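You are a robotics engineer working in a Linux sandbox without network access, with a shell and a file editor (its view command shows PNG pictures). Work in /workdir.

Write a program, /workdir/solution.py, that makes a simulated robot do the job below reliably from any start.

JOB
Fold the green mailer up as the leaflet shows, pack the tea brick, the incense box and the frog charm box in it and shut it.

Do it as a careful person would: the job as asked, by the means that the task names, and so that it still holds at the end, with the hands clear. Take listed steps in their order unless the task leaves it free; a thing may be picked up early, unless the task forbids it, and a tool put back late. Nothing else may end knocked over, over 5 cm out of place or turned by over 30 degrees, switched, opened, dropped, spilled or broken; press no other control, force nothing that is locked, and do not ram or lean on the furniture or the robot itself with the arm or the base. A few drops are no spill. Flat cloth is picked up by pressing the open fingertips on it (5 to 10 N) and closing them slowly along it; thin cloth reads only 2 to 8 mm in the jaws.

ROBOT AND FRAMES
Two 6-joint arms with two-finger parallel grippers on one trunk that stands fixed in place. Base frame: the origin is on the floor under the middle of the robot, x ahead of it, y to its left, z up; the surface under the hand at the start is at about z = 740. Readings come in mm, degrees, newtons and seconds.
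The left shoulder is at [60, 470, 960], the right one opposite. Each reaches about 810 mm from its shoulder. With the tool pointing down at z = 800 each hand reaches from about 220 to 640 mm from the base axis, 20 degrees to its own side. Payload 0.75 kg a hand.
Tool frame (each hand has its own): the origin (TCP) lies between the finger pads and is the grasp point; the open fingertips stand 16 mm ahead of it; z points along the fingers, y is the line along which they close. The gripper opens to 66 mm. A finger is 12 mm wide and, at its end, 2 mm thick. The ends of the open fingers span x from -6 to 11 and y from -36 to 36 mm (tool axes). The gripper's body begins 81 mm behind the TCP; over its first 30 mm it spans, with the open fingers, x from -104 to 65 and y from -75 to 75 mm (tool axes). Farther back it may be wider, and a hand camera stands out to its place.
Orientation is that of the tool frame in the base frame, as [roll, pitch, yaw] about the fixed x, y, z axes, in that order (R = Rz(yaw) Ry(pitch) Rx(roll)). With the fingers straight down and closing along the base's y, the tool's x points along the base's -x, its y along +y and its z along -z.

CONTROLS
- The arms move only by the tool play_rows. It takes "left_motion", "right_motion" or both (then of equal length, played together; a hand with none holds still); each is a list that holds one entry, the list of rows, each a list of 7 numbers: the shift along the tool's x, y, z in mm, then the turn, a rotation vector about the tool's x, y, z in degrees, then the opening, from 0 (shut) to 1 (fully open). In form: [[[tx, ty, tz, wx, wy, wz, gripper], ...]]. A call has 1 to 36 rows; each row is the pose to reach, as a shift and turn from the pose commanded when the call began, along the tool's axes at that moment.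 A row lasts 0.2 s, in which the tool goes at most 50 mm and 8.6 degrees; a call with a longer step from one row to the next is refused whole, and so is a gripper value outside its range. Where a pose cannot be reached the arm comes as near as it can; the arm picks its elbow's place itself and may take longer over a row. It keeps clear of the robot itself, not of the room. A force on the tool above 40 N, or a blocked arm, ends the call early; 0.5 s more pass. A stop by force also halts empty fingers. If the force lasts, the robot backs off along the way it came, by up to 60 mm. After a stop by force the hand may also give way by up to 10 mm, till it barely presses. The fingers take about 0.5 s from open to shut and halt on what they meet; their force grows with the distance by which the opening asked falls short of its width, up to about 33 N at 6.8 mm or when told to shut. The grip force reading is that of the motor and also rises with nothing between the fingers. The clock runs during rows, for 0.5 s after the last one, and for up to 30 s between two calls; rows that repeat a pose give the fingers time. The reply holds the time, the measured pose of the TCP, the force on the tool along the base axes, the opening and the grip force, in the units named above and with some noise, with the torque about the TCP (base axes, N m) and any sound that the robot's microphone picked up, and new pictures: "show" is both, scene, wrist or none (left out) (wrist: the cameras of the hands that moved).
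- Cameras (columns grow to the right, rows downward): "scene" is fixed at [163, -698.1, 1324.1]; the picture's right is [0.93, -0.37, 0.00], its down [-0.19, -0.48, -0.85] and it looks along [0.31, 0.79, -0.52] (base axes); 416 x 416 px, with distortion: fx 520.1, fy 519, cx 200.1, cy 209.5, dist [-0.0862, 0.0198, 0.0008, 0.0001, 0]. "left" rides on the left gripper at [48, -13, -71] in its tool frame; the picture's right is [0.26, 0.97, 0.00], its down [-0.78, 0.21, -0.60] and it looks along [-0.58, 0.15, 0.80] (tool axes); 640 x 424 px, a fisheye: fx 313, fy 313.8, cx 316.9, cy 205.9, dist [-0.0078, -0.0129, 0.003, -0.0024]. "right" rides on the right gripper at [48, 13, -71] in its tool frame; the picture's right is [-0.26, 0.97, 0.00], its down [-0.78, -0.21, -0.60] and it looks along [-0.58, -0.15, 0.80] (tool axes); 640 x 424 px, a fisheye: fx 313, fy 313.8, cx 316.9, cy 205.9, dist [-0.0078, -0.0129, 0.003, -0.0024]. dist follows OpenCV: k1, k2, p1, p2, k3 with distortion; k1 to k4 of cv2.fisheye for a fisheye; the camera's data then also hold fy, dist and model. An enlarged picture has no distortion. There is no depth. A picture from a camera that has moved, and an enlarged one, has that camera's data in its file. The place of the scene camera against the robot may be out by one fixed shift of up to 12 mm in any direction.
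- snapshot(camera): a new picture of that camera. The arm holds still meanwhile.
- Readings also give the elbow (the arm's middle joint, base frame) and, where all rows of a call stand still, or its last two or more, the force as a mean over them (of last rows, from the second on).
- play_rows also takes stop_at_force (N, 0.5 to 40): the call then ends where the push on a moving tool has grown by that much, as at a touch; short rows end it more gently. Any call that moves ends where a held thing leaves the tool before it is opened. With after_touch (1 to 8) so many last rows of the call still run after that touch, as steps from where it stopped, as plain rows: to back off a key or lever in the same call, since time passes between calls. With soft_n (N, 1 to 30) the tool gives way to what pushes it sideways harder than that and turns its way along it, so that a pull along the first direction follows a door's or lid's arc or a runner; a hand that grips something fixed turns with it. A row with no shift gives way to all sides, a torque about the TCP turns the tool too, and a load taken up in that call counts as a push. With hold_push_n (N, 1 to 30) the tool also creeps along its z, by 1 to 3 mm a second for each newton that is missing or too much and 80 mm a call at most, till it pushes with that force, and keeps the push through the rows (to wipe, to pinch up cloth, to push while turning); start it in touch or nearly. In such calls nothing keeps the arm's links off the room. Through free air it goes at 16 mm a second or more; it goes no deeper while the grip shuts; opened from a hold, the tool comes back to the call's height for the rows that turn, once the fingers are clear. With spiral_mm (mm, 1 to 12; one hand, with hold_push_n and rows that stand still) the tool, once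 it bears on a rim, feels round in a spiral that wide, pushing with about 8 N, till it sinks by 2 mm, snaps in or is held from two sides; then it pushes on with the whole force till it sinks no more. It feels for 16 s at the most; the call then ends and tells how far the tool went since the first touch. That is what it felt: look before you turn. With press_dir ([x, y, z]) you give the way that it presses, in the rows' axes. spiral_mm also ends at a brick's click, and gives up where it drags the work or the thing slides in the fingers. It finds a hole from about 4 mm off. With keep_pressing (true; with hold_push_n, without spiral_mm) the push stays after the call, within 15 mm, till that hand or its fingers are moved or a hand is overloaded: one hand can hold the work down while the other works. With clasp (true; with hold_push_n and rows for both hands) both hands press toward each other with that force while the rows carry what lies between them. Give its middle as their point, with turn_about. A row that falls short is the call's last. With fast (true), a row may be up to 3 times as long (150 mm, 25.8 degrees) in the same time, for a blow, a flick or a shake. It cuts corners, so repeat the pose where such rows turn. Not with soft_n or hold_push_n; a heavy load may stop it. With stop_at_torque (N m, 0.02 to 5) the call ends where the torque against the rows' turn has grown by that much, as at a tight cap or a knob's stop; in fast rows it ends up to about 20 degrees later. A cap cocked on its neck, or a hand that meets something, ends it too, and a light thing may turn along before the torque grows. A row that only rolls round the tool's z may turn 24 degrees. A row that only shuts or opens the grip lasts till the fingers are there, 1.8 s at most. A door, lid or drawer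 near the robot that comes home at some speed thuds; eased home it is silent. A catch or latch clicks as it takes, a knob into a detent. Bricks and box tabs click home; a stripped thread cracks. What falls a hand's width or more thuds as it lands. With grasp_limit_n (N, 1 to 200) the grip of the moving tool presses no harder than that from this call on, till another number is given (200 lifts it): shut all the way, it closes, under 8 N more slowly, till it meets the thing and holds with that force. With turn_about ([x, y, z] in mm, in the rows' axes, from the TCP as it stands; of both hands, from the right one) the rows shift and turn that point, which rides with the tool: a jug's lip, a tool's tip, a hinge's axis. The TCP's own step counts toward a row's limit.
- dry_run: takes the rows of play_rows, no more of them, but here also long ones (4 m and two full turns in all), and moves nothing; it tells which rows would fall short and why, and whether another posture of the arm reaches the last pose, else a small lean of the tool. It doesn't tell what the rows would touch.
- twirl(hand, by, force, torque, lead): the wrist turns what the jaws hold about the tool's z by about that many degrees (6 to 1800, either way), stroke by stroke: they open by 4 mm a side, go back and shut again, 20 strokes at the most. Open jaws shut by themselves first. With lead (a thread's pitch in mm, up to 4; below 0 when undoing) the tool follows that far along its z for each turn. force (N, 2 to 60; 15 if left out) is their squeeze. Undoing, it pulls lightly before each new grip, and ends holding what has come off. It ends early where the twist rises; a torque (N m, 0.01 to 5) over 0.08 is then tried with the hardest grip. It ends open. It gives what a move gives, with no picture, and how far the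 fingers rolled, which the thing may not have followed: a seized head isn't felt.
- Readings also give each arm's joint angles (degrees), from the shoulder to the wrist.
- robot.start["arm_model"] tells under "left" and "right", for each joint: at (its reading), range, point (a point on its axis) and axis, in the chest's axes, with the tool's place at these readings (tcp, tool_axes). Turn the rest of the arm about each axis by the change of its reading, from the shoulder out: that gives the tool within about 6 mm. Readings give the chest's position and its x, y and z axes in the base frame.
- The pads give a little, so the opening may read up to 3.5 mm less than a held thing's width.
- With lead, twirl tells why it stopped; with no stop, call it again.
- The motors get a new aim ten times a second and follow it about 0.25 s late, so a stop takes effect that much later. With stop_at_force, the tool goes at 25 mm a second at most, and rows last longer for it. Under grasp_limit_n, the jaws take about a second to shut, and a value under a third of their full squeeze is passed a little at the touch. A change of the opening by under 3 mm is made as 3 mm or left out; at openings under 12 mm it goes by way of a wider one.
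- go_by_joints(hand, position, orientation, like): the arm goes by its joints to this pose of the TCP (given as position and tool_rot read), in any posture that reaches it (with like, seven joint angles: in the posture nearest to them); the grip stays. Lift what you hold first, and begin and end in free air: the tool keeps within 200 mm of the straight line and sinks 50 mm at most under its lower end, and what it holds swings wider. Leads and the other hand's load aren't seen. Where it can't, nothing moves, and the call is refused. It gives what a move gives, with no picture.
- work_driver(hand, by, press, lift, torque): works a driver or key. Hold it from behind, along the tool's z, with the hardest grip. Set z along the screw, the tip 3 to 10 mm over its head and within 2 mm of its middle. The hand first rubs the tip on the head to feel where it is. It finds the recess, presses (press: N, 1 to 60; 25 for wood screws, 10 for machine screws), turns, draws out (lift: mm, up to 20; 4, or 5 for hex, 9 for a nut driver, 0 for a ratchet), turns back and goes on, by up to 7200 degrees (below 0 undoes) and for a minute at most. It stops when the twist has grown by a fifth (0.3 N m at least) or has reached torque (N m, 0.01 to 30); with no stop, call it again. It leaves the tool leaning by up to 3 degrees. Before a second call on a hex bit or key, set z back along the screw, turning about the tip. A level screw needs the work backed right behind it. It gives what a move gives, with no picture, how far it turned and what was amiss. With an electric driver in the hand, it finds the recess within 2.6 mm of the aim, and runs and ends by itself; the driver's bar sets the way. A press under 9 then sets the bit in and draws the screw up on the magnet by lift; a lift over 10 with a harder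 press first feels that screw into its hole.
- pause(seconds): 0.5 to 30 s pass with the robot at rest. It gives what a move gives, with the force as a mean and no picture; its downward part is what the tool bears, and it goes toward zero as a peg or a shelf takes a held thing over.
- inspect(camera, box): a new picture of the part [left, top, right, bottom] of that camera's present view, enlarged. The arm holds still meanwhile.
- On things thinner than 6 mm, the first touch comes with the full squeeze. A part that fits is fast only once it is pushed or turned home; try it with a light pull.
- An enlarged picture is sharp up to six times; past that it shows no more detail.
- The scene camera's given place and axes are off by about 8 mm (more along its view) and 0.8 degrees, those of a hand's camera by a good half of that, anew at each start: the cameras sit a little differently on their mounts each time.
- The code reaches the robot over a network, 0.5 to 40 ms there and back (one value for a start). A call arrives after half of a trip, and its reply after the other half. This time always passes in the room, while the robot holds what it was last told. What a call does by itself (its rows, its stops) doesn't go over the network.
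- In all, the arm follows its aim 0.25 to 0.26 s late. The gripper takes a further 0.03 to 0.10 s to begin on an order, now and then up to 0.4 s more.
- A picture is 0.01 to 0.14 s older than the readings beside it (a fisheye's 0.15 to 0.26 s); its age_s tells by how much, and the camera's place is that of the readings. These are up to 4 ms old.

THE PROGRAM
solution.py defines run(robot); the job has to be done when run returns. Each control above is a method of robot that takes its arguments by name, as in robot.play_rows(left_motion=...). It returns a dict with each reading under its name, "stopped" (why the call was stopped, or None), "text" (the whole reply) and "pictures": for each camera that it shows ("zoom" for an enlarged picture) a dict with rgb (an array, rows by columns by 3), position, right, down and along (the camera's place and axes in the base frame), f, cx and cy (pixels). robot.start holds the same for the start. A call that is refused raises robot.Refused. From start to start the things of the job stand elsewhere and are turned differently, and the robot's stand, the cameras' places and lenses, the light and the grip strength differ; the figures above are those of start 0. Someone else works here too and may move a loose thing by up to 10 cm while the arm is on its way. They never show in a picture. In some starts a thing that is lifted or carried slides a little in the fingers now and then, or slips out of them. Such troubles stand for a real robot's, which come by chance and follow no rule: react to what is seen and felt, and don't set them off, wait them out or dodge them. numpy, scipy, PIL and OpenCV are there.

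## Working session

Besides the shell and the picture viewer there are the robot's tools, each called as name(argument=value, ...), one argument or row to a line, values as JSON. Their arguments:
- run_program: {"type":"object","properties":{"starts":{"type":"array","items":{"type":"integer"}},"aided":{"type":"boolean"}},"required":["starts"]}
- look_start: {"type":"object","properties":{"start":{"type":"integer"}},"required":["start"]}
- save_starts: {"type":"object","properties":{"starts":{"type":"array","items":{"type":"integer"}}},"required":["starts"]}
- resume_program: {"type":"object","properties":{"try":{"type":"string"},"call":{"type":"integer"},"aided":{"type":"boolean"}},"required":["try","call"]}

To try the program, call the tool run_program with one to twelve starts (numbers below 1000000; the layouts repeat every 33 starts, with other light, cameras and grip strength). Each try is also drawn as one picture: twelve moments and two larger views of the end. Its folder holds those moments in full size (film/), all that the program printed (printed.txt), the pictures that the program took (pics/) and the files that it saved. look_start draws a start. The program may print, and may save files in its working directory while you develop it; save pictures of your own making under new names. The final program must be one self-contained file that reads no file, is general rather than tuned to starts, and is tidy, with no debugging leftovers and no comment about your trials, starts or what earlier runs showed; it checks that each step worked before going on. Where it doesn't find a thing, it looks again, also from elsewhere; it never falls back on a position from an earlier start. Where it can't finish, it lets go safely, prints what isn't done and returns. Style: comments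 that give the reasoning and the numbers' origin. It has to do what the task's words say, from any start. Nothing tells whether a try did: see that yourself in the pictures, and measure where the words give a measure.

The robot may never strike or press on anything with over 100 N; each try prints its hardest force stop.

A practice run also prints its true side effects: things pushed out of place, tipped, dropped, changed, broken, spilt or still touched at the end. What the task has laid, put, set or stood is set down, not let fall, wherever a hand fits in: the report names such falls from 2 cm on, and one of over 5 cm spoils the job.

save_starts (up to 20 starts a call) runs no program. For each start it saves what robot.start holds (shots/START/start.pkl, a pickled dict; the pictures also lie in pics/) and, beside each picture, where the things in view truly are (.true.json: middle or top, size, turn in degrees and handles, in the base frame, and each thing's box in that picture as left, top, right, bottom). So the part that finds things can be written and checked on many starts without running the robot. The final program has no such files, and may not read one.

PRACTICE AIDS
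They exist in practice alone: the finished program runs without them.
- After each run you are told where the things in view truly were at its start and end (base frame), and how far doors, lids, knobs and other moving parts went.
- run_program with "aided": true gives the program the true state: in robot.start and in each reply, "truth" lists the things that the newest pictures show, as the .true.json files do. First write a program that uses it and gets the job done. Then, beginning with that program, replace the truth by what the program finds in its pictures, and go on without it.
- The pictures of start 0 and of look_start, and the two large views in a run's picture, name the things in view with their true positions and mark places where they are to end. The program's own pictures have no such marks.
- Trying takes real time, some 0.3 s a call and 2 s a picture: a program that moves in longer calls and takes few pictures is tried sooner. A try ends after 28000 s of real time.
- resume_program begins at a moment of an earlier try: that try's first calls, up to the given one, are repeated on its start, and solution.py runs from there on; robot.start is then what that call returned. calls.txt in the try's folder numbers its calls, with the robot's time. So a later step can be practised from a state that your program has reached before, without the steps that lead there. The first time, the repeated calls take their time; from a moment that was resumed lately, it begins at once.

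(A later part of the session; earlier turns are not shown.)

```bash
cd /workdir; cat > tmp/e1.py <<'EOF'
exec(open('/workdir/dev/ed.py').read())
rep('g_fold.py','''        """Sweeps an ear in with the shut hand, which lies well over to pass under the lid's wing. The push ends low
        on the ear, where it has little leverage to bend the wall back."""
        arm, ear, way = self.own, (wall + ' ear', 1), PANELS[wall][1][0]
        first = min(self.fold(ear) - 25, -35)
''','''        """Sweeps an ear in with the shut hand, which lies well over to pass under the lid's wing. The push ends low
        on the ear, where it has little leverage to bend the wall back. On the front wall, which stands nearly upright,
        it also begins low: bent past upright, a wall jams its ear on the side panel."""
        arm, ear, way = self.own, (wall + ' ear', 1), PANELS[wall][1][0]
        first, heights = min(self.fold(ear) - 25, -35), {'back': (27, 15), 'front': (11, 15)}[wall]
''')
rep('g_fold.py','''np.interp(angle, (80, 140), (27, 15))), EAR + 33, -2)''','''np.interp(angle, (80, 140), heights)), EAR + 34, -2)''')
rep('e_move.py','''        self.call('go_by_joints', hand=arm.name, position=tcp.tolist(), like=np.insert(q, 2, 0).tolist(),
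                  orientation=Rotation.from_matrix(axes).as_euler('xyz', degrees=True).tolist())
        arm.sent = q
''','''        try:
            self.call('go_by_joints', hand=arm.name, position=tcp.tolist(), like=np.insert(q, 2, 0).tolist(),
                      orientation=Rotation.from_matrix(axes).as_euler('xyz', degrees=True).tolist())
        except self.robot.Refused as refusal:
            raise Trouble(f'a move was refused: {refusal}')
        arm.sent = q
''')
rep('e_move.py','''        except self.robot.Refused:
            arm.sent = arm.command(arm.q, 0)''','''        except Trouble:
            arm.sent = arm.command(arm.q, 0)''')
rep('g_fold.py','''hand_distance(*moments[0], pose.grip, cloud[cloud[:, 2] > TABLE + pose.at[2] + 4]) + 12''','''hand_distance(*moments[0], 0, cloud[cloud[:, 2] > TABLE + 8]) + 12''')
EOF
python3 tmp/e1.py; cat > src/t8.py <<'EOF'
def trial(b):
    if not b.T and 'STATE' not in globals():
        b.mailer=Mailer(b.mailer.x,b.mailer.y,b.mailer.yaw,{'front':86,'back':76,'lid':0,'tuck':15,('back ear',1):92})
    b.station=None
    for side in (1,-1):
        b.face(side)
        if side<0: b.achieve('folding the ears in', (lambda _: b.fold_ear('back', 170), b.bent_by(78, ('back ear', 1))))
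        b.achieve('folding the ears in', (lambda _: b.fold_ear('front', 170), b.bent_by(78, ('front ear', 1))))
EOF
cd src; V=0 M='(396,0,0),(410,10,5),(410,-10,-5),(382,10,-5),(382,-10,5)' python3 dry.py t8.py; grep -n "refused" ../runs/115_start81/trace.txt | cut -c1-260; for s in 75 79; do grep -m3 "# folding the ears" ../runs/115_start$s/trace.txt | tail -1; done
ST="115_start72@267 115_start77@272 115_start84@232" ./mk.sh t8.py
```

```text
layout 22 (396, 0, 0) ok cpu 7 sim 151 calls 41
layout 22 (410, 10, 5) ok cpu 7 sim 155 calls 41 folin=21
layout 22 (410, -10, -5) ok cpu 7 sim 162 calls 43
layout 22 (382, 10, -5) ok cpu 7 sim 158 calls 43
layout 22 (382, -10, 5) ok cpu 7 sim 148 calls 41
341:782 ! refused go_by_joints it found no way there; nothing moved
247 # folding the ears in 1 stage 0 [0] m 410 -0 -4 
245 # folding the ears in 1 stage 0 [0] m 408 -0 -5 115_start72@267 267
115_start77@272 272
115_start84@232 232
```

resume_program(
  try="115_start72",
  call=267,
  aided=true,
)

```text
start 72: the program ran to its end; ended at 945 s after 57 calls; force stops 0; side effects: post box left side is still touched; picture: runs/116_start72/film.png
truly, at the start (base frame, mm): green mailer middle [260.0, 7.0, 741.0], turned -93.0 degrees; tea brick middle [424.0, 247.0, 748.0], turned -97.0 degrees; green mailer inside top [264.0, 6.0, 743.0], turned -93.0 degrees; incense box middle [340.0, -283.0, 748.0], turned -109.0 degrees; frog charm box middle [465.0, -219.0, 748.0], turned 24.0 degrees; green mailer left outer wall middle [267.0, 128.0, 741.0], turned to -0.0 degrees (shut 90.0, open 0.0); green mailer left back ear middle [348.0, 108.0, 741.0], turned to 0.0 degrees (shut 90.0, open 0.0); green mailer back wall middle [344.0, 1.0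, 741.0], turned to -0.0 degrees (shut 90.0, open 0.0); green mailer left wall top middle [269.0, 165.0, 741.0], turned to -0.0 degrees (shut 90.0, open 0.0); green mailer right lid wing middle [419.0, -105.0, 741.0], turned to 0.0 degrees (shut 90.0, open 0.0); green mailer left front ear middle [184.0, 118.0, 741.0], turned to -0.0 degrees (shut 90.0, open 0.0); green mailer front wall middle [176.0, 12.0, 741.0], turned to 0.0 degrees (shut 90.0, open 0.0); green mailer right back ear middle [336.0, -105.0, 741.0], turned to 0.0 degrees (shut 90.0, open 0.0); green mailer left inner wall middle [271.0, 201.0, 741.0], turned to -0.0 degrees (shut 90.0, open 0.0); green mailer left lid wing middle [431.0, 98.0, 741.0], turned to 0.0 degrees (shut 90.0, open 0.0); green mailer right inner wall middle [248.0, -188.0, 741.0], turned to -0.0 degrees (shut 90.0, open 0.0)
truly, at the end (base frame, mm): green mailer middle [415.0, 2.0, 742.0], turned -87.0 degrees; tea brick middle [535.0, 252.0, 748.0], turned -45.0 degrees; green mailer inside top [419.0, 2.0, 743.0], turned -87.0 degrees; incense box middle [299.0, -289.0, 748.0], turned -90.0 degrees; frog charm box middle [499.0, -289.0, 748.0], turned 1.0 degrees; green mailer left outer wall middle [409.0, 123.0, 741.0], turned to -0.0 degrees (shut 90.0, open 0.0); green mailer left wall top middle [406.0, 160.0, 741.0], turned to 0.2 degrees (shut 90.0, open 0.0); green mailer left front ear middle [372.0, 83.0, 779.0], turned to 93.1 degrees (shut 90.0, open 0.0); green mailer left back ear middle [453.0, 89.0, 780.0], turned to 90.2 degrees (shut 90.0, open 0.0); green mailer left inner wall middle [404.0, 196.0, 742.0], turned to 0.1 degrees (shut 90.0, open 0.0); green mailer left lid wing middle [504.0, 108.0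, 848.0], turned to 0.1 degrees (shut 90.0, open 0.0); green mailer front wall middle [355.0, -2.0, 773.0], turned to 72.5 degrees (shut 90.0, open 0.0); green mailer back wall middle [479.0, 5.0, 773.0], turned to 67.4 degrees (shut 90.0, open 0.0); green mailer lid middle [510.0, 7.0, 849.0], turned to 0.3 degrees (shut 90.0, open 0.0); green mailer right front ear middle [381.0, -85.0, 779.0], turned to 90.4 degrees (shut 90.0, open 0.0); green mailer right back ear middle [462.0, -80.0, 780.0], turned to 91.1 degrees (shut 90.0, open 0.0)
truly, parts that move: green mailer left outer wall turns from 90 (shut) to 0 (open) degrees: -0 at the start, -0 to 0.1 on the way, -0 at the end; green mailer left back ear turns from 90 (shut) to 0 (open) degrees: 0 at the start, -30.1 to 169.6 on the way, 90.2 at the end; green mailer back wall turns from 90 (shut) to 0 (open) degrees: -0 at the start, -0 to 149.5 on the way, 67.4 at the end; green mailer left wall top turns from 90 (shut) to 0 (open) degrees: -0 at the start, -0.2 to 0.5 on the way, 0.2 at the end; green mailer right lid wing turns from 90 (shut) to 0 (open) degrees: 0 at the start, 0 to 0.1 on the way, 0.1 at the end; green mailer left front ear turns from 90 (shut) to 0 (open) degrees: -0 at the start, -27.9 to 172 on the way, 93.1 at the end; green mailer front wall turns from 90 (shut) to 0 (open) degrees: 0 at the start, 0 to 149.2 on the way, 72.5 at the end; green mailer right back ear turns from 90 (shut) to 0 (open) degrees: 0 at the start, -30.1 to 170.6 on the way, 91.1 at the end
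END 324 945.2
```

resume_program(
  try="115_start77",
  call=272,
  aided=true,
)

```text
start 77: the program ran to its end; ended at 953 s after 58 calls; force stops 0; side effects: post box left side is still touched; picture: runs/117_start77/film.png
truly, at the start (base frame, mm): green mailer middle [301.0, -23.0, 741.0], turned -68.0 degrees; tea brick middle [598.0, 186.0, 748.0], turned -117.0 degrees; green mailer inside top [305.0, -22.0, 743.0], turned -68.0 degrees; incense box middle [498.0, -149.0, 748.0], turned 130.0 degrees; frog charm box middle [533.0, -333.0, 748.0], turned -91.0 degrees; green mailer left back ear middle [338.0, 107.0, 741.0], turned to 0.0 degrees (shut 90.0, open 0.0); green mailer back wall middle [379.0, 8.0, 741.0], turned to -0.0 degrees (shut 90.0, open 0.0); green mailer left outer wall middle [256.0, 90.0, 741.0], turned to -0.0 degrees (shut 90.0, open 0.0); green mailer left lid wing middle [417.0, 133.0, 741.0], turned to 0.0 degrees (shut 90.0, open 0.0); green mailer lid middle [456.0, 39.0, 741.0], turned to -0.0 degrees (shut 90.0, open 0.0); green mailer left wall top middle [242.0, 125.0, 741.0], turned to -0.0 degrees (shut 90.0, open 0.0); green mailer left inner wall middle [229.0, 158.0, 741.0], turned to -0.0 degrees (shut 90.0, open 0.0); green mailer right inner wall middle [373.0, -204.0, 741.0], turned to -0.0 degrees (shut 90.0, open 0.0); green mailer left front ear middle [185.0, 46.0, 741.0], turned to -0.0 degrees (shut 90.0, open 0.0); green mailer right wall top middle [360.0, -171.0, 741.0], turned to -0.0 degrees (shut 90.0, open 0.0); green mailer front wall middle [223.0, -54.0, 741.0], turned to 0.0 degrees (shut 90.0, open 0.0)
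truly, at the end (base frame, mm): green mailer middle [398.0, 4.0, 742.0], turned -91.0 degrees; tea brick middle [290.0, 289.0, 748.0], turned -90.0 degrees; green mailer inside top [402.0, 4.0, 743.0], turned -91.0 degrees; incense box middle [542.0, -228.0, 748.0], turned 46.0 degrees; frog charm box middle [533.0, -333.0, 748.0], turned -91.0 degrees; green mailer left outer wall middle [400.0, 126.0, 741.0], turned to -0.0 degrees (shut 90.0, open 0.0); green mailer left wall top middle [401.0, 163.0, 741.0], turned to 0.2 degrees (shut 90.0, open 0.0); green mailer left back ear middle [441.0, 87.0, 779.0], turned to 91.8 degrees (shut 90.0, open 0.0); green mailer left front ear middle [359.0, 89.0, 779.0], turned to 92.2 degrees (shut 90.0, open 0.0); green mailer left inner wall middle [402.0, 199.0, 742.0], turned to 0.1 degrees (shut 90.0, open 0.0); green mailer left lid wing middle [493.0, 103.0, 849.0], turned to 0.1 degrees (shut 90.0, open 0.0); green mailer back wall middle [461.0, 3.0, 773.0], turned to 68.1 degrees (shut 90.0, open 0.0); green mailer front wall middle [336.0, 5.0, 773.0], turned to 70.3 degrees (shut 90.0, open 0.0); green mailer lid middle [491.0, 2.0, 849.0], turned to 0.1 degrees (shut 90.0, open 0.0); green mailer right back ear middle [438.0, -82.0, 779.0], turned to 91.0 degrees (shut 90.0, open 0.0); green mailer right front ear middle [355.0, -80.0, 779.0], turned to 91.6 degrees (shut 90.0, open 0.0)
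truly, parts that move: green mailer left back ear turns from 90 (shut) to 0 (open) degrees: 0 at the start, -29.2 to 172 on the way, 91.8 at the end; green mailer back wall turns from 90 (shut) to 0 (open) degrees: -0 at the start, -0 to 149.2 on the way, 68.1 at the end; green mailer left outer wall turns from 90 (shut) to 0 (open) degrees: -0 at the start, -0 to 1.7 on the way, -0 at the end; green mailer left lid wing turns from 90 (shut) to 0 (open) degrees: 0 at the start, 0 to 0.1 on the way, 0.1 at the end; green mailer lid turns from 90 (shut) to 0 (open) degrees: -0 at the start, -0 to 7 on the way, 0.1 at the end; green mailer left wall top turns from 90 (shut) to 0 (open) degrees: -0 at the start, -0.2 to 0.2 on the way, 0.2 at the end; green mailer left inner wall turns from 90 (shut) to 0 (open) degrees: -0 at the start, -0 to 0.2 on the way, 0.1 at the end; green mailer right inner wall turns from 90 (shut) to 0 (open) degrees: -0 at the start, -0 to 0.3 on the way, 0.1 at the end
END 330 952.6
```

resume_program(
  try="115_start84",
  call=232,
  aided=true,
)

```text
start 84: the program ran to its end; ended at 860 s after 57 calls; force stops 0; side effects: post box left side is still touched; picture: runs/118_start84/film.png
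truly, at the start (base frame, mm): green mailer middle [311.0, -37.0, 741.0], turned -87.0 degrees; tea brick middle [470.0, 244.0, 748.0], turned 100.0 degrees; green mailer inside top [315.0, -37.0, 743.0], turned -87.0 degrees; incense box middle [585.0, -204.0, 748.0], turned -34.0 degrees; frog charm box middle [539.0, -322.0, 748.0], turned -45.0 degrees; green mailer left wall top middle [303.0, 122.0, 741.0], turned to -0.0 degrees (shut 90.0, open 0.0); green mailer left outer wall middle [305.0, 85.0, 741.0], turned to -0.0 degrees (shut 90.0, open 0.0); green mailer left inner wall middle [301.0, 158.0, 741.0], turned to -0.0 degrees (shut 90.0, open 0.0); green mailer left back ear middle [388.0, 74.0, 741.0], turned to 0.0 degrees (shut 90.0, open 0.0); green mailer left front ear middle [223.0, 66.0, 741.0], turned to -0.0 degrees (shut 90.0, open 0.0); green mailer right back ear middle [399.0, -140.0, 741.0], turned to 0.0 degrees (shut 90.0, open 0.0); green mailer left lid wing middle [471.0, 73.0, 741.0], turned to 0.0 degrees (shut 90.0, open 0.0); green mailer right wall top middle [319.0, -196.0, 741.0], turned to -0.0 degrees (shut 90.0, open 0.0); green mailer right outer wall middle [317.0, -159.0, 741.0], turned to -0.0 degrees (shut 90.0, open 0.0); green mailer right inner wall middle [321.0, -231.0, 741.0], turned to -0.0 degrees (shut 90.0, open 0.0); green mailer back wall middle [395.0, -33.0, 741.0], turned to -0.0 degrees (shut 90.0, open 0.0)
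truly, at the end (base frame, mm): green mailer middle [399.0, 1.0, 741.0], turned -92.0 degrees; tea brick middle [285.0, 289.0, 748.0], turned 88.0 degrees; green mailer inside top [403.0, 1.0, 743.0], turned -92.0 degrees; incense box middle [585.0, -204.0, 748.0], turned -34.0 degrees; frog charm box middle [539.0, -322.0, 748.0], turned -45.0 degrees; green mailer left outer wall middle [403.0, 123.0, 741.0], turned to -0.0 degrees (shut 90.0, open 0.0); green mailer left wall top middle [404.0, 160.0, 741.0], turned to 0.2 degrees (shut 90.0, open 0.0); green mailer left back ear middle [444.0, 84.0, 780.0], turned to 91.3 degrees (shut 90.0, open 0.0); green mailer left front ear middle [362.0, 86.0, 779.0], turned to 91.8 degrees (shut 90.0, open 0.0); green mailer left inner wall middle [405.0, 196.0, 742.0], turned to 0.2 degrees (shut 90.0, open 0.0); green mailer left lid wing middle [497.0, 99.0, 848.0], turned to 0.1 degrees (shut 90.0, open 0.0); green mailer back wall middle [462.0, -1.0, 773.0], turned to 67.5 degrees (shut 90.0, open 0.0); green mailer front wall middle [338.0, 3.0, 773.0], turned to 70.9 degrees (shut 90.0, open 0.0); green mailer lid middle [494.0, -2.0, 849.0], turned to 0.1 degrees (shut 90.0, open 0.0); green mailer right back ear middle [438.0, -85.0, 780.0], turned to 91.7 degrees (shut 90.0, open 0.0); green mailer right front ear middle [356.0, -82.0, 779.0], turned to 92.1 degrees (shut 90.0, open 0.0)
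truly, parts that move: green mailer left wall top turns from 90 (shut) to 0 (open) degrees: -0 at the start, -0.1 to 0.2 on the way, 0.2 at the end; green mailer left outer wall turns from 90 (shut) to 0 (open) degrees: -0 at the start, -0 to -0 on the way, -0 at the end; green mailer left inner wall turns from 90 (shut) to 0 (open) degrees: -0 at the start, -0 to 0.2 on the way, 0.2 at the end; green mailer left back ear turns from 90 (shut) to 0 (open) degrees: 0 at the start, -29.8 to 172 on the way, 91.3 at the end; green mailer left front ear turns from 90 (shut) to 0 (open) degrees: -0 at the start, -29.3 to 171.6 on the way, 91.8 at the end; green mailer right back ear turns from 90 (shut) to 0 (open) degrees: 0 at the start, -29.8 to 172 on the way, 91.7 at the end; green mailer left lid wing turns from 90 (shut) to 0 (open) degrees: 0 at the start, 0 to 0.1 on the way, 0.1 at the end; green mailer right wall top turns from 90 (shut) to 0 (open) degrees: -0 at the start, -0.2 to 0.6 on the way, 0 at the end
END 289 859.5
```

```bash
cd /workdir; for d in runs/11[678]_*; do echo $d; grep " in at\|TROUBLE\|!" $d/trace.txt | cut -c1-160; done
```

```text
runs/116_start72
282    in at -45 54 20 miss 2.5 1.7 1.5 F -0 3 1 gap 0.0 | oF 1 2 17 | m 415.8 1.4 3.1 0.0 front=66 FE+=172
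302    in at 45 53 16 miss -2.7 0.7 -2.8 F -3 1 -0 gap 0.0 | oF 2 3 17 | m 415.8 1.4 3.1 0.0 back=67 BE-=171
319    in at -45 53 19 miss 2.2 1.1 0.4 F 1 1 -0 gap 0.0 | oF 2 2 20 | m 415.8 1.6 3.1 0.0 front=72 FE-=170
runs/117_start77
288    in at -45 53 20 miss 2.1 1.0 1.5 F 0 -0 0 gap 0.0 | oF 1 3 19 | m 397.2 4.4 -1.1 0.0 front=69 FE+=172
308    in at 43 52 16 miss -4.1 0.4 -2.6 F -2 3 0 gap 0.0 | oF 1 0 21 | m 397.4 4.0 -1.0 0.0 BE-=170
325    in at -46 53 20 miss 1.3 0.9 0.7 F -0 1 0 gap 0.0 | oF 0 0 21 | m 397.8 4.0 -1.2 0.0 FE-=171
runs/118_start84
247    in at -45 53 19 miss 2.4 1.3 0.1 F 2 -1 0 gap 0.0 | oF 2 1 16 | m 398.6 1.4 -1.7 0.0 front=72 FE+=172
268    in at 45 53 16 miss -2.0 1.4 -2.8 F -2 2 0 gap 0.0 | oF 0 1 22 | m 398.6 1.0 -1.8 0.0 BE-=172
284    in at -45 52 20 miss 2.3 -0.1 1.3 F 3 -3 -1 gap 0.0 | oF 2 1 16 | m 398.8 1.0 -2.0 0.0 FE-=171
```

```bash
cd /workdir; cat > tmp/e2.py <<'EOF'
exec(open('/workdir/dev/ed.py').read())
cut('i_pack.py','''    def local(self, item):''','''        cloud, best, low =''','''    def local(self, at):
        return self.frame.T @ (at - self.mailer.origin)

    def carries(self, item, to, yaws, leans):
        """The best way to take the item to a place of the base frame, at one of the yaws: room, arm, and poses from
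        above the item to above the place. It is carried low, so that it cannot fall far."""
        at, to, (yaw, *yaws) = self.local(item.at), self.local(to), np.r_[item.yaw, yaws] - self.mailer.yaw
''')
cut('i_pack.py','''    def drag(self, item):''','''    def is_still_there''','''    def drags(self, item, arm):
        """Strokes in which a fingertip on the item's top draws it toward the open table, the best first."""
        cloud = np.vstack([self.mailer.cloud(), *(points for name, points in self.things.items() if name != item.name)])
        around, standing = KDTree(cloud[cloud[:, 2] < TABLE + 25, :2]), self.standing([item.name])

        def merit(step):
            room = min(around.query((item.cloud() + k * step)[:, :2])[0].min() for k in (.3, .65, 1))
            return 5 * min(room, 14) - norm(item.at + step - (450, 300 * arm.sign, TABLE))
        moves = sorted((length * rz(way)[:, 0] for way in range(0, 360, 15) for length in (35, 65)), key=merit, reverse=True)
        top, back = self.local(item.at) + item.size[2] * UP, self.frame.T @ (arm.shoulder - item.at)
        for step, lean, aside, look in itertools.product(moves[:8] @ self.frame, (15, 25, 35), (0, 45, -45, 90, -90), range(0, 360, 45)):
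            pose = Pose(top, rz(atan2(back[1], back[0]) + aside) @ upright(look, lean))
            stroke = [pose.moved(way) for way in (50 * UP, 10 * UP, NONE, step, step + 50 * UP)]
            if self.clearance(arm, stroke, standing) > 19:
                yield stroke, step

    def bring_in_reach(self, item):
        """An item that cannot be gripped where it lies is dragged away; if the folded box is too near even for that,
        the box is towed away from it."""
        arm = self.arms[1 if item.at[1] > 0 else -1]
        stroke, step = next(self.drags(item, arm), (None, None))
        if stroke:
            self.report('drag', item.name, step, stroke[0].axes[:, 2])
            self.stand_back(self.arms[-arm.sign])
            self.approach(arm, stroke)
            self.go(arm, stroke[1])
            self.go(arm, stroke[2], stroke[2].moved(push=-7 * UP), speed=2)
            self.go(arm, stroke[3].moved(push=-7 * UP + step / 35), speed=6)
            self.peek_arm(arm, 'dragged')
            self.lift_off(arm, 50 * UP)
            item.at = item.at + self.frame @ step
            self.things[item.name] = item.cloud()
        else:
            away = (*SQUARE_PLACE[:2] - np.sign(item.at[:2] - SQUARE_PLACE[:2]) * (30, 60), 0)
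            if len(self.locked) < 2 or self.astray(*away) < 3:
                raise Trouble(f'the {item.name} lies out of reach')
            self.tow(*away)
            self.locate()
            self.face(1)
        self.find_items()

''')
cut('i_pack.py','''        """Takes the item up and carries it to just''','''            self.stand_back(self.arms[-arm.sign])
            self.approach(arm, poses)''','''        """Takes the item up and carries it to just above a place. Returns the arm that holds it, or None if no arm can
        do that from where it lies."""
        for _ in range(6):
            room, arm, poses = self.carries(item, to, yaws, leans)
            self.report('carry', item.name, arm and arm.name, room)
            if room < 13:
                return None
''')
rep('i_pack.py','''raise Trouble(f'the {item.name} cannot be gripped')''','''raise Trouble(f'the {item.name} does not stay where it was seen')''')
rep('i_pack.py','''        arm = self.pick(item, to, (yaw, yaw + 180), self.LEANS)
''','''        for _ in range(6):
            arm = self.pick(item, to, (yaw, yaw + 180), self.LEANS)
            if arm:
                break
            self.bring_in_reach(item)
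        else:
            raise Trouble(f'the {item.name} cannot be gripped')
''')
rep('i_pack.py','''        """Points of the table that the blank will pass over, or on which the fingers will work."""''','''        """Points of the table that the blank will pass over, on which the fingers will work, or which the raised lid
        will put out of reach."""''')
rep('i_pack.py','''        clouds.append(block_points(vec(-60, -370, 0), vec(40, 370, 1)) + (*square[:2], TABLE))
''','''        clouds.append(block_points(vec(-60, -370, 0), vec(40, 370, 1)) + (*square[:2], TABLE))
        clouds.append(block_points(vec(0, -130, 0), vec(300, 130, 1)) + (*square[:2], TABLE))
''')
cut('i_pack.py','''            to, yaw = self.frame.T @ (at - self.mailer.origin), yaw - self.mailer.yaw
''','''        self.locate()
        self.go(arm, *(self.holding(vec(*at), 0)''','''            if self.carries(item, at, (yaw, yaw + 180), self.LEANS)[0] > 13:
                self.report('aside', item.name, at, yaw)
                return self.move(item, at, yaw)
        self.bring_in_reach(item)

    def put_in(self, item, y, height):
        """Sets the item down in the mailer, its long side along x, 8 mm clear of the back wall and of the tuck flap."""
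        self.hands_off()
        self.face(1)
        for _ in range(3):
            side = np.sign(item.at[1])
            beside = vec(SQUARE_PLACE[0] - 15, 270 * side, TABLE)
            arm = self.astray(*SQUARE_PLACE) < 4 and self.pick(item, beside, [0], [self.LEAN])
            if arm:
                break
            self.report('aside', 'regrip', item.name)
            self.move(item, beside, 0)  # to be gripped anew, the way that the mailer takes it
            self.keep_in_place(2.2)
        else:
            raise Trouble(f'the {item.name} cannot be gripped')
''')
rep('j_plan.py','self.local(item)[0][:2]','self.local(item.at)[:2]')
EOF
python3 tmp/e2.py; cd src; grep -n "local(\|\.drag" *.py; sed -i "s/    def drag(s,i): a=i.at; super().drag(i); print('drag'/    def bring_in_reach(s,i): a=i.at; super().bring_in_reach(i); print('drag'/" dry.py; cat t5.py t7.py; cat ../dev/gripmap.py
```

```text
dry.py:50:    def drag(s,i): a=i.at; super().drag(i); print('drag',i.name,fm(i.at[:2]-a[:2]))
i_pack.py:10:    def local(self, at):
i_pack.py:16:        at, to, (yaw, *yaws) = self.local(item.at), self.local(to), np.r_[item.yaw, yaws] - self.mailer.yaw
i_pack.py:44:        top, back = self.local(item.at) + item.size[2] * UP, self.frame.T @ (arm.shoulder - item.at)
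i_pack.py:55:        stroke, step = next(self.drags(item, arm), (None, None))
j_plan.py:128:        return np.abs(self.local(item.at)[:2] / (WALL, EAR)).max() < 1
def close_look(b,target):
    a=b.own
    for look,lx,ly,off in((180,-50,0,(-70,0,35)),(90,-50,0,(-70,0,35)),(0,-40,0,(-70,0,45))):
        pose=Pose(vec(*target)+vec(*off),upright(look,lx,ly),1)
        if b.is_free(a,[pose],3): break
    b.approach(a,[pose]); b.zoom(a,vec(*target),40)
def cycle(b,pose,force,tag):
    o=b.other
    if b.T: b.mailer=b.truth()
    b.go(o,pose.moved(12*UP),speed=8); b.go(o,pose,speed=3); z0=b.where(o).at[2]; b.press(o,force)
    b.go(o,*[b.aim(o)]*8); w=b.where(o).at; F=b.frame.T@o.force
    p=b.aim(o).moved(push=NONE); b.go(o,p); b.go(o,p.moved(10*UP),speed=3)
    t=b.T['green mailer']['tilt'] if b.T else 0
    b.say(tag,force,'z0 %.1f'%z0,'at',fm(w,1),'F',fm(F),'tilt',t,b.changes() if b.T else '')
    if t>1.2: close_look(b,b.where(o).at); raise SystemExit
def trial(b):
    b.face(1); o=b.other; b.report=lambda *a:None
    if not b.T:
        b.mailer=Mailer(409,8,4,{'front':90,'back':90,'lid':0,'tuck':15,**{(w,s):90 for w in('front ear','back ear','side','top','inner') for s in(1,-1)}})
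    try:
        for lean in(75,82):
            P=lambda y:Pose((-5,y,73.5),upright(90,0,-lean),.5)
            b.approach(o,[P(-83).moved(vec(0,-20,40)),P(-83)])
            for y in(-81,-83,-85,-87): cycle(b,P(y),29,f'open {lean} {y}')
            b.go(o,P(-83).moved(vec(0,-20,40)))
        P=lambda y:Pose((-5,y,70.5),upright(180,0,-62))
        b.approach(o,[P(-83).moved(vec(0,-20,40)),P(-83)])
        for f in(16,20,24,29):
            for y in(-81,-83,-85): cycle(b,P(y),f,f'shut 62 {y}')
    except SystemExit: pass
def trial(b):
    if not b.T and 'STATE' not in globals():
        m=b.mailer
        b.mailer=Mailer(413,-11,-2,{'front':90,'back':90,'lid':0,'tuck':56,**{(w,s):90 for w in('front ear','back ear','side','top','inner') for s in(1,-1)}}); b.locked={1,-1}; b.station=SQUARE_PLACE
        b.creases=['front','back','lid','tuck',('wing',1),('wing',-1)]; b.things.clear()
    b.locate(); b.face(-1); a=b.own
    p=Pose((0,93.2,30),upright(-90,0,55),.5)
    b.approach(a,[p.moved(10*Y-50*p.axes[:,2]),p]); b.go(a,p.moved(12*Y)); b.go(a,p.moved(4*Y),speed=2); b.peek('free')
    for d in(-4,-10,-16):
        b.go(a,p.moved(d*Y),speed=2); b.peek('push')
    b.go(a,p.moved(10*Y-50*p.axes[:,2])); b.expect({'y':b.mailer.y+12}); b.locate()
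    old=b.sliding_poses
    for f,x in((2,390),(2,410),(2.8,390)):
        b.sliding_poses=lambda side:[(m,p.moved(push=p.push*f)) for m,p in old(side)]
        b.slide(x,0,0); b.locate(); b.report_stage('after',f,x)
import sys,os
sys.argv=['dry.py','/workdir/tmp/tg.py']
open('/workdir/tmp/tg.py','w').write('''
def trial(b):
    b.mailer=Mailer(402,0,0,{'front':90,'back':90,'lid':0,'tuck':10,**{(w,s):90 for w in('front ear','back ear','side','top','inner') for s in(1,-1)}}); b.locked={1,-1}
    if os.environ.get('FLAT'): b.mailer=Mailer(250,0,0)
    b.things.clear(); i=b.items[0]
    for x in eval(os.environ['XS']):
        row=[]
        for y in eval(os.environ['YS']):
            n=''
            for yaw in(0,45,90,135):
                i.at,i.yaw=vec(x,y,TABLE),yaw; n+='#.'[int(b.carries(i,vec(387-b.mailer.x,270*np.sign(y),0),(0,180),b.LEANS)[0]>=13)]
            row.append(n)
        print(x,*row,flush=True)
''')
os.chdir('/workdir/src'); exec(open('dry.py').read())
```

```bash
cd /workdir/src; cat > t9.py <<'EOF'
def trial(b):
    b.survey(); b.find_items(); b.make_room()
    print([f'{i.name[:3]} {fm(i.at[:2])}' for i in b.items])
    b.mailer=Mailer(402,0,0,{'front':90,'back':90,'lid':0,'tuck':15,**{(w,s):90 for w in('front ear','back ear','side','top','inner') for s in(1,-1)}}); b.locked={1,-1}; b.station=SQUARE_PLACE
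    b.creases=['front','back','lid','tuck',('wing',1),('wing',-1)]
    b.pack()
EOF
cat > ta.py <<'EOF'
def trial(b):
    p=vec(b.mailer.x,b.mailer.y,TABLE); yaw=b.mailer.yaw
    b.mailer=Mailer(402,0,0,{'front':90,'back':90,'lid':0,'tuck':15,**{(w,s):90 for w in('front ear','back ear','side','top','inner') for s in(1,-1)}}); b.locked={1,-1}; b.station=SQUARE_PLACE
    b.creases=['front','back','lid','tuck',('wing',1),('wing',-1)]
    b.items=b.items[:1]; i=b.items[0]; i.at=p; i.yaw=yaw; b.things[i.name]=i.cloud()
    b.pack()
EOF
export OMP_NUM_THREADS=1
(V=0 L=$(seq -s, 0 16) timeout 570 python3 dry.py t9.py > ../tmp/o1.txt 2>&1 &) ; V=0 L=$(seq -s, 17 32) timeout 570 python3 dry.py t9.py > ../tmp/o2.txt 2>&1; sleep 5; cat ../tmp/o1.txt ../tmp/o2.txt | grep -v aside | sed 's/sim.*//' | tr -d "[]'" | awk '/^layout/{print $0, a; a=""; next}{a=a" | "$0}'
```

```text
layout 0  ok cpu 7   | tea 290 318, inc 490 -298, fro 559 -213 | drag frog charm box -46 -46
layout 1  ok cpu 6   | drag frog charm box -46 -46 | tea 559 344, inc 508 -290, fro 290 -278
layout 2  ok cpu 2   | tea 529 277, inc 540 -205, fro 553 -331
layout 3  ok cpu 7   | tea 579 199, inc 532 -290, fro 290 -278 | drag tea brick -46 46
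layout 4  ok cpu 2   | tea 591 302, inc 591 -298, fro 505 -339 | drag tea brick -65 0 | drag incense box -46 46
layout 5  ok cpu 6   | tea 290 338, inc 490 -298, fro 293 -269
layout 6  ok cpu 10   | tea 524 256, inc 290 -298, fro 482 -290
layout 7  FAIL cpu 13  
layout 8  ok cpu 10   | tea 524 256, inc 490 -308, fro 290 -278
layout 9  FAIL cpu 14   | tea 290 328, inc 612 -179, fro 504 -266 | drag incense box 0 0 | TROUBLE Trouble(the incense box lies out of reach) <lambda>:2063, put_in:1911, move:1853, bring_in_reach:50, bring_in_reach:1797 | TROUBLE Trouble(the incense box lies out of reach) <lambda>:2063, put_in:1911, move:1853, bring_in_reach:50, bring_in_reach:1797 | TROUBLE Trouble(the incense box lies out of reach) <lambda>:2063, put_in:1911, move:1853, bring_in_reach:50, bring_in_reach:1797 | TROUBLE Trouble(packing the incense box) trial:2270, pack:2063, achieve:1960
layout 10  ok cpu 6   | tea 493 356, inc 508 -290, fro 290 -278
layout 11  ok cpu 6   | drag tea brick -46 46 | tea 290 298, inc 546 -224, fro 533 -333
layout 12  ok cpu 9   | tea 524 256, inc 538 -290, fro 290 -318
layout 13  ok cpu 7   | tea 495 279, inc 490 -308, fro 290 -278
layout 14  FAIL cpu 11   | tea 613 257, inc 611 -247, fro 482 -310 | drag tea brick 0 0 | TROUBLE Trouble(the tea brick lies out of reach) <lambda>:2063, put_in:1911, move:1853, bring_in_reach:50, bring_in_reach:1797 | TROUBLE Trouble(the tea brick lies out of reach) <lambda>:2063, put_in:1911, move:1853, bring_in_reach:50, bring_in_reach:1797 | TROUBLE Trouble(the tea brick lies out of reach) <lambda>:2063, put_in:1911, move:1853, bring_in_reach:50, bring_in_reach:1797 | TROUBLE Trouble(packing the tea brick) trial:2270, pack:2063, achieve:1960
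layout 17  ok cpu 6   | tea 524 256, inc 290 -328, fro 547 -289
layout 18  ok cpu 4   | tea 290 298, inc 585 -204, fro 539 -322 | drag incense box -56 -32
layout 19  FAIL cpu 10   | tea 537 318, inc 508 -270, fro 615 -218 | drag frog charm box 0 0 | TROUBLE Trouble(the frog charm box lies out of reach) <lambda>:2063, put_in:1911, move:1853, bring_in_reach:50, bring_in_reach:1797 | TROUBLE Trouble(the frog charm box lies out of reach) <lambda>:2063, put_in:1911, move:1853, bring_in_reach:50, bring_in_reach:1797 | TROUBLE Trouble(the frog charm box lies out of reach) <lambda>:2063, put_in:1911, move:1853, bring_in_reach:50, bring_in_reach:1797 | TROUBLE Trouble(packing the frog charm box) trial:2270, pack:2063, achieve:1960
layout 20  ok cpu 9   | tea 290 298, inc 490 -298, fro 556 -214
layout 21  ok cpu 7   | tea 530 280, inc 290 -298, fro 506 -296
layout 22  ok cpu 10   | tea 290 308, inc 290 -328, fro 492 -270
layout 23  ok cpu 12   | drag incense box -32 -56 | drag frog charm box -17 -63 | tea 290 348, inc 546 -224, fro 494 -304
layout 24  ok cpu 5   | tea 572 203, inc 509 -306, fro 290 -328
layout 25  ok cpu 8   | tea 290 328, inc 542 -233, fro 506 -316
layout 26  ok cpu 7   | tea 290 298, inc 504 -309, fro 570 -232 | drag frog charm box -56 -33
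layout 27  ok cpu 5   | tea 569 204, inc 384 -419, fro 482 -310
layout 28  ok cpu 7   | tea 481 293, inc 534 -316, fro 568 -220
layout 29  ok cpu 6   | tea 536 244, inc 290 -328, fro 538 -345
layout 30  FAIL cpu 10   | tea 512 290, inc 490 -298, fro 613 -210 | drag frog charm box 0 0 | TROUBLE Trouble(the frog charm box lies out of reach) <lambda>:2063, put_in:1911, move:1853, bring_in_reach:50, bring_in_reach:1797 | TROUBLE Trouble(the frog charm box lies out of reach) <lambda>:2063, put_in:1911, move:1853, bring_in_reach:50, bring_in_reach:1797 | TROUBLE Trouble(the frog charm box lies out of reach) <lambda>:2063, put_in:1911, move:1853, bring_in_reach:50, bring_in_reach:1797 | TROUBLE Trouble(packing the frog charm box) trial:2270, pack:2063, achieve:1960
layout 31  ok cpu 7   | tea 290 338, inc 506 -316, fro 527 -231
layout 32  ok cpu 6   | tea 290 298, inc 584 -216, fro 482 -280
```

```bash
cd /workdir; grep -B8 "layout 7 " tmp/o1.txt | cut -c1-200; tail -22 tmp/o1.txt | cut -c1-200 | grep -v "tea brick lies"; python3 -c "
import pickle,numpy as np
L=pickle.load(open('tmp/lay.pkl','rb'))
print([k for k in L[0] if 'mailer' not in k])
for k in range(33):
    t=[v for n,v in L[k].items() if 'leaf' in n]
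    print(k,[(v['centre'],v.get('size'),v.get('yaw')) for v in t][:1],end=' ')
"
```

```text
['tea 524 256', 'inc 290 -298', 'fro 482 -290']
     aside regrip tea brick
layout 6  ok cpu 10 sim 361 calls 100
     aside tea brick [550. 250. 740.] 90
TROUBLE Trouble('the incense box lies out of reach') ['<lambda>:2007', 'set_aside:1898', 'bring_in_reach:50', 'bring_in_reach:1797']
TROUBLE Trouble('the incense box lies out of reach') ['<lambda>:2007', 'set_aside:1898', 'bring_in_reach:50', 'bring_in_reach:1797']
TROUBLE Trouble('the incense box lies out of reach') ['<lambda>:2007', 'set_aside:1898', 'bring_in_reach:50', 'bring_in_reach:1797']
TROUBLE Trouble('setting the incense box aside') ['trial:2266', 'make_room:2007', 'achieve:1960']
layout 7  FAIL cpu 13 sim 62 calls 18
layout 13  ok cpu 7 sim 333 calls 90
     aside frog charm box [ 490. -310.  740.] 0
['tea 613 257', 'inc 611 -247', 'fro 482 -310']
     aside regrip tea brick
drag tea brick 0 0
     aside regrip tea brick
     aside regrip tea brick
TROUBLE Trouble('packing the tea brick') ['trial:2270', 'pack:2063', 'achieve:1960']
layout 14  FAIL cpu 11 sim 139 calls 40
drag incense box -32 -56
     aside incense box [ 540. -230.  740.] 45
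TROUBLE Trouble('the right hand cannot reach [ 212. -334.   88.]') ['<lambda>:2007', 'set_aside:1897', 'move:1857', 'release:1845', 'go:949', 'track:887']
     aside frog charm box [ 290. -210.  740.] 90
['tea 506 316', 'inc 534 -236', 'fro 290 -218']
     aside regrip incense box
layout 15  ok cpu 7 sim 391 calls 107
     aside tea brick [290. 290. 740.] 90
['tea 290 298', 'inc 341 -417', 'fro 468 -385']
layout 16  ok cpu 4 sim 287 calls 75
['tea brick', 'incense box', 'frog charm box']
0 [] 1 [] 2 [] 3 [] 4 [] 5 [] 6 [] 7 [] 8 [] 9 [] 10 [] 11 [] 12 [] 13 [] 14 [] 15 [] 16 [] 17 [] 18 [] 19 [] 20 [] 21 [] 22 [] 23 [] 24 [] 25 [] 26 [] 27 [] 28 [] 29 [] 30 [] 31 [] 32 [] 
```

```bash
cd /workdir; ls shots | tr '\n' ' '; python3 -c "
from PIL import Image
import pickle,numpy as np
ims=[Image.fromarray(pickle.load(open(f'shots/{k}/start.pkl','rb'))['pictures']['scene']['rgb']) for k in (7,9,14,15,19,30)]
W=Image.new('RGB',(416*3,416*2))
for i,m in enumerate(ims): W.paste(m,(416*(i%3),416*(i//3)))
W.save('tmp/v.png')
L=pickle.load(open('tmp/lay.pkl','rb'))
for k in (7,15): print([(n,L[k][n]['centre'],L[k][n]['yaw']) for n in ('green mailer','tea brick','incense box','frog charm box')])
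"
```

```text
0 1 10 11 12 13 14 15 16 17 18 19 2 20 21 22 23 24 25 26 27 28 29 3 30 31 32 4 5 6 7 8 9 [('green mailer', [317.0, 63.0, 741.0], -125.0), ('tea brick', [414.0, 347.0, 748.0], -149.0), ('incense box', [614.0, -191.0, 748.0], 3.0), ('frog charm box', [319.0, -303.0, 748.0], 161.0)]
[('green mailer', [300.0, 86.0, 741.0], -83.0), ('tea brick', [506.0, 316.0, 748.0], 121.0), ('incense box', [563.0, -66.0, 748.0], -23.0), ('frog charm box', [420.0, -176.0, 748.0], 163.0)]
```

View /workdir/tmp/v.png

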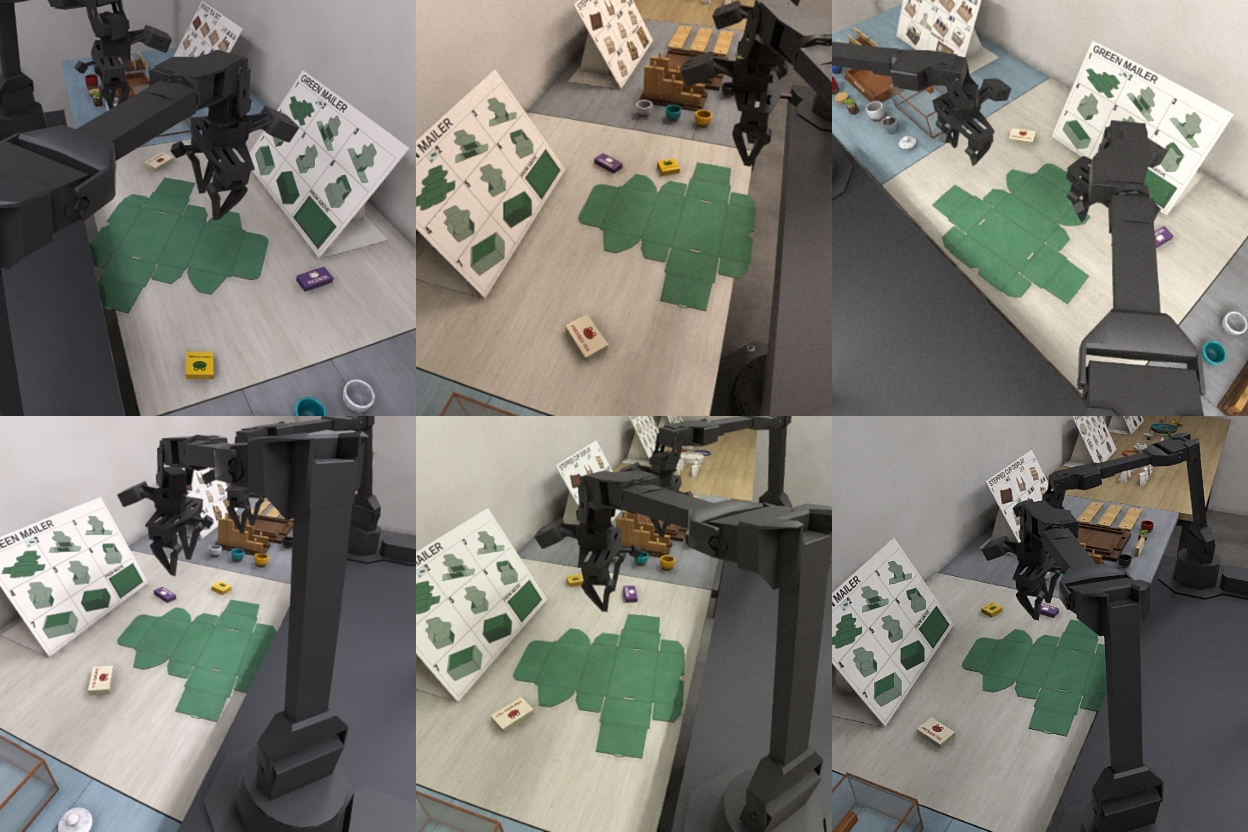

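```bash
cd /workdir; grep -n "obstacles(" src/*.py; cat > tmp/e3.py <<'EOF'
exec(open('/workdir/dev/ed.py').read())
rep('e_move.py','''        clouds = [hand_points(*other.pose(other.goal), other.grip), *self.things.values()]
        clouds += [np.linspace(elbow, wrist, 15) + 30 * way for way in (X, -X, UP, -UP)]
        return np.vstack(clouds + ([self.mailer.cloud(without)] if self.mailer else []))''','''        clouds = [points for name, points in self.things.items() if name not in without]
        clouds += [hand_points(*other.pose(other.goal), other.grip)]
        clouds += [np.linspace(elbow, wrist, 15) + 30 * way for way in (X, -X, UP, -UP)]
        return np.vstack(clouds + ([self.mailer.cloud()] if self.mailer else []))''')
rep('g_fold.py','def is_free(self, arm, stroke, need=6):','def is_free(self, arm, stroke, need, without=()):')
rep('g_fold.py','''        cloud = self.obstacles(arm)
        cloud = cloud[cloud[:, 2] > TABLE + 8]''','''        cloud = self.obstacles(arm, without)
        cloud = cloud[cloud[:, 2] > TABLE + 8]''')
rep('i_pack.py','''        around, standing = KDTree(cloud[cloud[:, 2] < TABLE + 25, :2]), self.standing([item.name])''','''        around = KDTree(cloud[cloud[:, 2] < TABLE + 25, :2])''')
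rep('i_pack.py','''            if self.clearance(arm, stroke, standing) > 19:''','''            if self.is_free(arm, stroke, 7, [item.name]) and deck_distance(self.sweep(arm, stroke)) > 12:''')
rep('i_pack.py','''        arm = self.arms[1 if item.at[1] > 0 else -1]
        stroke, step''','''        arm = self.arms[1 if item.at[1] > 0 else -1]
        self.stand_back(self.arms[-arm.sign])
        stroke, step''')
rep('i_pack.py','''            self.stand_back(self.arms[-arm.sign])
            self.approach(arm, stroke)''','''            self.approach(arm, stroke)''')
rep('i_pack.py','''                        score = min(room, self.clearance(arm, enter + way, cloud)) - abs(spin) / 90''','''                        away = way[-1].moved(-65 * way[-1].axes[:, 2])
                        score = min(room, self.clearance(arm, [*enter, *way, away], cloud)) - abs(spin) / 90''')
EOF
python3 tmp/e3.py; cd src; export OMP_NUM_THREADS=1
(V=0 L=$(seq -s, 0 16) timeout 570 python3 dry.py t9.py > ../tmp/o1.txt 2>&1 &) ; V=0 L=$(seq -s, 17 32) timeout 570 python3 dry.py t9.py > ../tmp/o2.txt 2>&1;  V=0 M='(563,-66,-23),(520,0,90),(500,100,0),(420,140,0),(400,-125,90),(300,100,30),(290,0,90),(480,-150,45),(600,60,10)' timeout 400 python3 dry.py ta.py > ../tmp/o3.txt 2>&1; cat ../tmp/o1.txt ../tmp/o2.txt ../tmp/o3.txt | grep -v "   aside" | sed 's/sim.*//; s/\[.<lam.*//' | tr -d "[]'" | awk '/^layout/{print $0, a; a=""; next}{a=a" | "$0}' | grep "drag\|FAIL\|TROU\|(" | cut -c1-330
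```

```text
src/e_move.py:181:    def obstacles(self, arm, without=()):
src/e_move.py:199:        cloud, ends, dice = self.obstacles(arm), (arm.goal, goal), np.random.default_rng(0)
src/g_fold.py:37:        cloud = self.obstacles(arm)
src/g_fold.py:163:            options, cloud = [], self.obstacles(arm)
layout 0  ok cpu 7   | tea 290 318, inc 490 -298, fro 559 -213 | drag frog charm box -46 -46
layout 1  ok cpu 6   | drag frog charm box -46 -46 | tea 559 344, inc 508 -290, fro 290 -278
layout 3  ok cpu 7   | tea 579 199, inc 532 -290, fro 290 -278 | drag tea brick -46 46
layout 4  ok cpu 2   | tea 591 302, inc 591 -298, fro 505 -339 | drag tea brick -65 0 | drag incense box -46 46
layout 7  ok cpu 9   | drag incense box -56 -32 | tea 550 242, inc 548 -290, fro 290 -308
layout 9  ok cpu 7   | tea 290 328, inc 612 -179, fro 504 -266 | drag incense box -56 -32
layout 11  ok cpu 7   | drag tea brick -46 46 | tea 290 298, inc 546 -224, fro 533 -333
layout 14  ok cpu 5   | tea 613 257, inc 611 -247, fro 482 -310 | drag tea brick -63 17 | drag incense box -63 -17
layout 15  ok cpu 8   | drag incense box -32 -56 | tea 506 316, inc 534 -236, fro 290 -218
layout 18  ok cpu 5   | tea 290 298, inc 585 -204, fro 539 -322 | drag incense box -56 -32
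layout 19  ok cpu 4   | tea 537 318, inc 508 -270, fro 615 -218 | drag frog charm box -56 -32
layout 23  ok cpu 11   | drag incense box -32 -56 | drag frog charm box -17 -63 | tea 290 348, inc 546 -224, fro 494 -304
layout 26  ok cpu 7   | tea 290 298, inc 504 -309, fro 570 -232 | drag frog charm box -56 -33
layout 30  ok cpu 5   | tea 512 290, inc 490 -298, fro 613 -210 | drag frog charm box -56 -32
layout 22 (563, -66, -23) ok cpu 1   | drag tea brick -32 -56 | drag tea brick -32 -56
layout 22 (520, 0, 90) ok cpu 6   | drag tea brick 0 -65 | drag tea brick 0 0 | drag tea brick -17 -63 | drag tea brick -17 -63 | drag tea brick -17 -63 | drag tea brick -32 -56 | TROUBLE Trouble(the tea brick cannot be gripped) 
layout 22 (500, 100, 0) ok cpu 1   | drag tea brick 17 63 | drag tea brick -32 56
layout 22 (420, 140, 0) ok cpu 1   | drag tea brick 17 63
layout 22 (400, -125, 90) ok cpu 1   | drag tea brick 17 -63
layout 22 (300, 100, 30) ok cpu 1   | drag tea brick 32 56
layout 22 (290, 0, 90) ok cpu 4   | drag tea brick 17 -63 | drag tea brick 0 -65 | drag tea brick 46 -46 | drag tea brick 46 -46 | drag tea brick 32 -56 | drag tea brick 25 -25 | TROUBLE Trouble(the tea brick cannot be gripped) 
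layout 22 (480, -150, 45) ok cpu 1   | drag tea brick -17 -63
layout 22 (600, 60, 10) ok cpu 1   | drag tea brick -32 56 | drag tea brick -32 56
```

```bash
cd /workdir/src; export OMP_NUM_THREADS=1; V=0 L=15,22 python3 dry.py t1.py | tail -8; ./mk.sh t1.py; cp -r /workdir/src /workdir/dev/src_119; df -h /workdir | tail -1
```

```text
     aside incense box [ 540. -230.  740.] 45
     aside frog charm box [ 290. -210.  740.] 90
     aside regrip incense box
layout 15  ok cpu 41 sim 1635 calls 485
     aside tea brick [290. 300. 740.] 90
     aside incense box [ 290. -320.  740.] 90
     aside frog charm box [ 500. -270.  740.] 0
layout 22  ok cpu 42 sim 1607 calls 476
/dev/vda        252G  5.0G   77G   7% /
```

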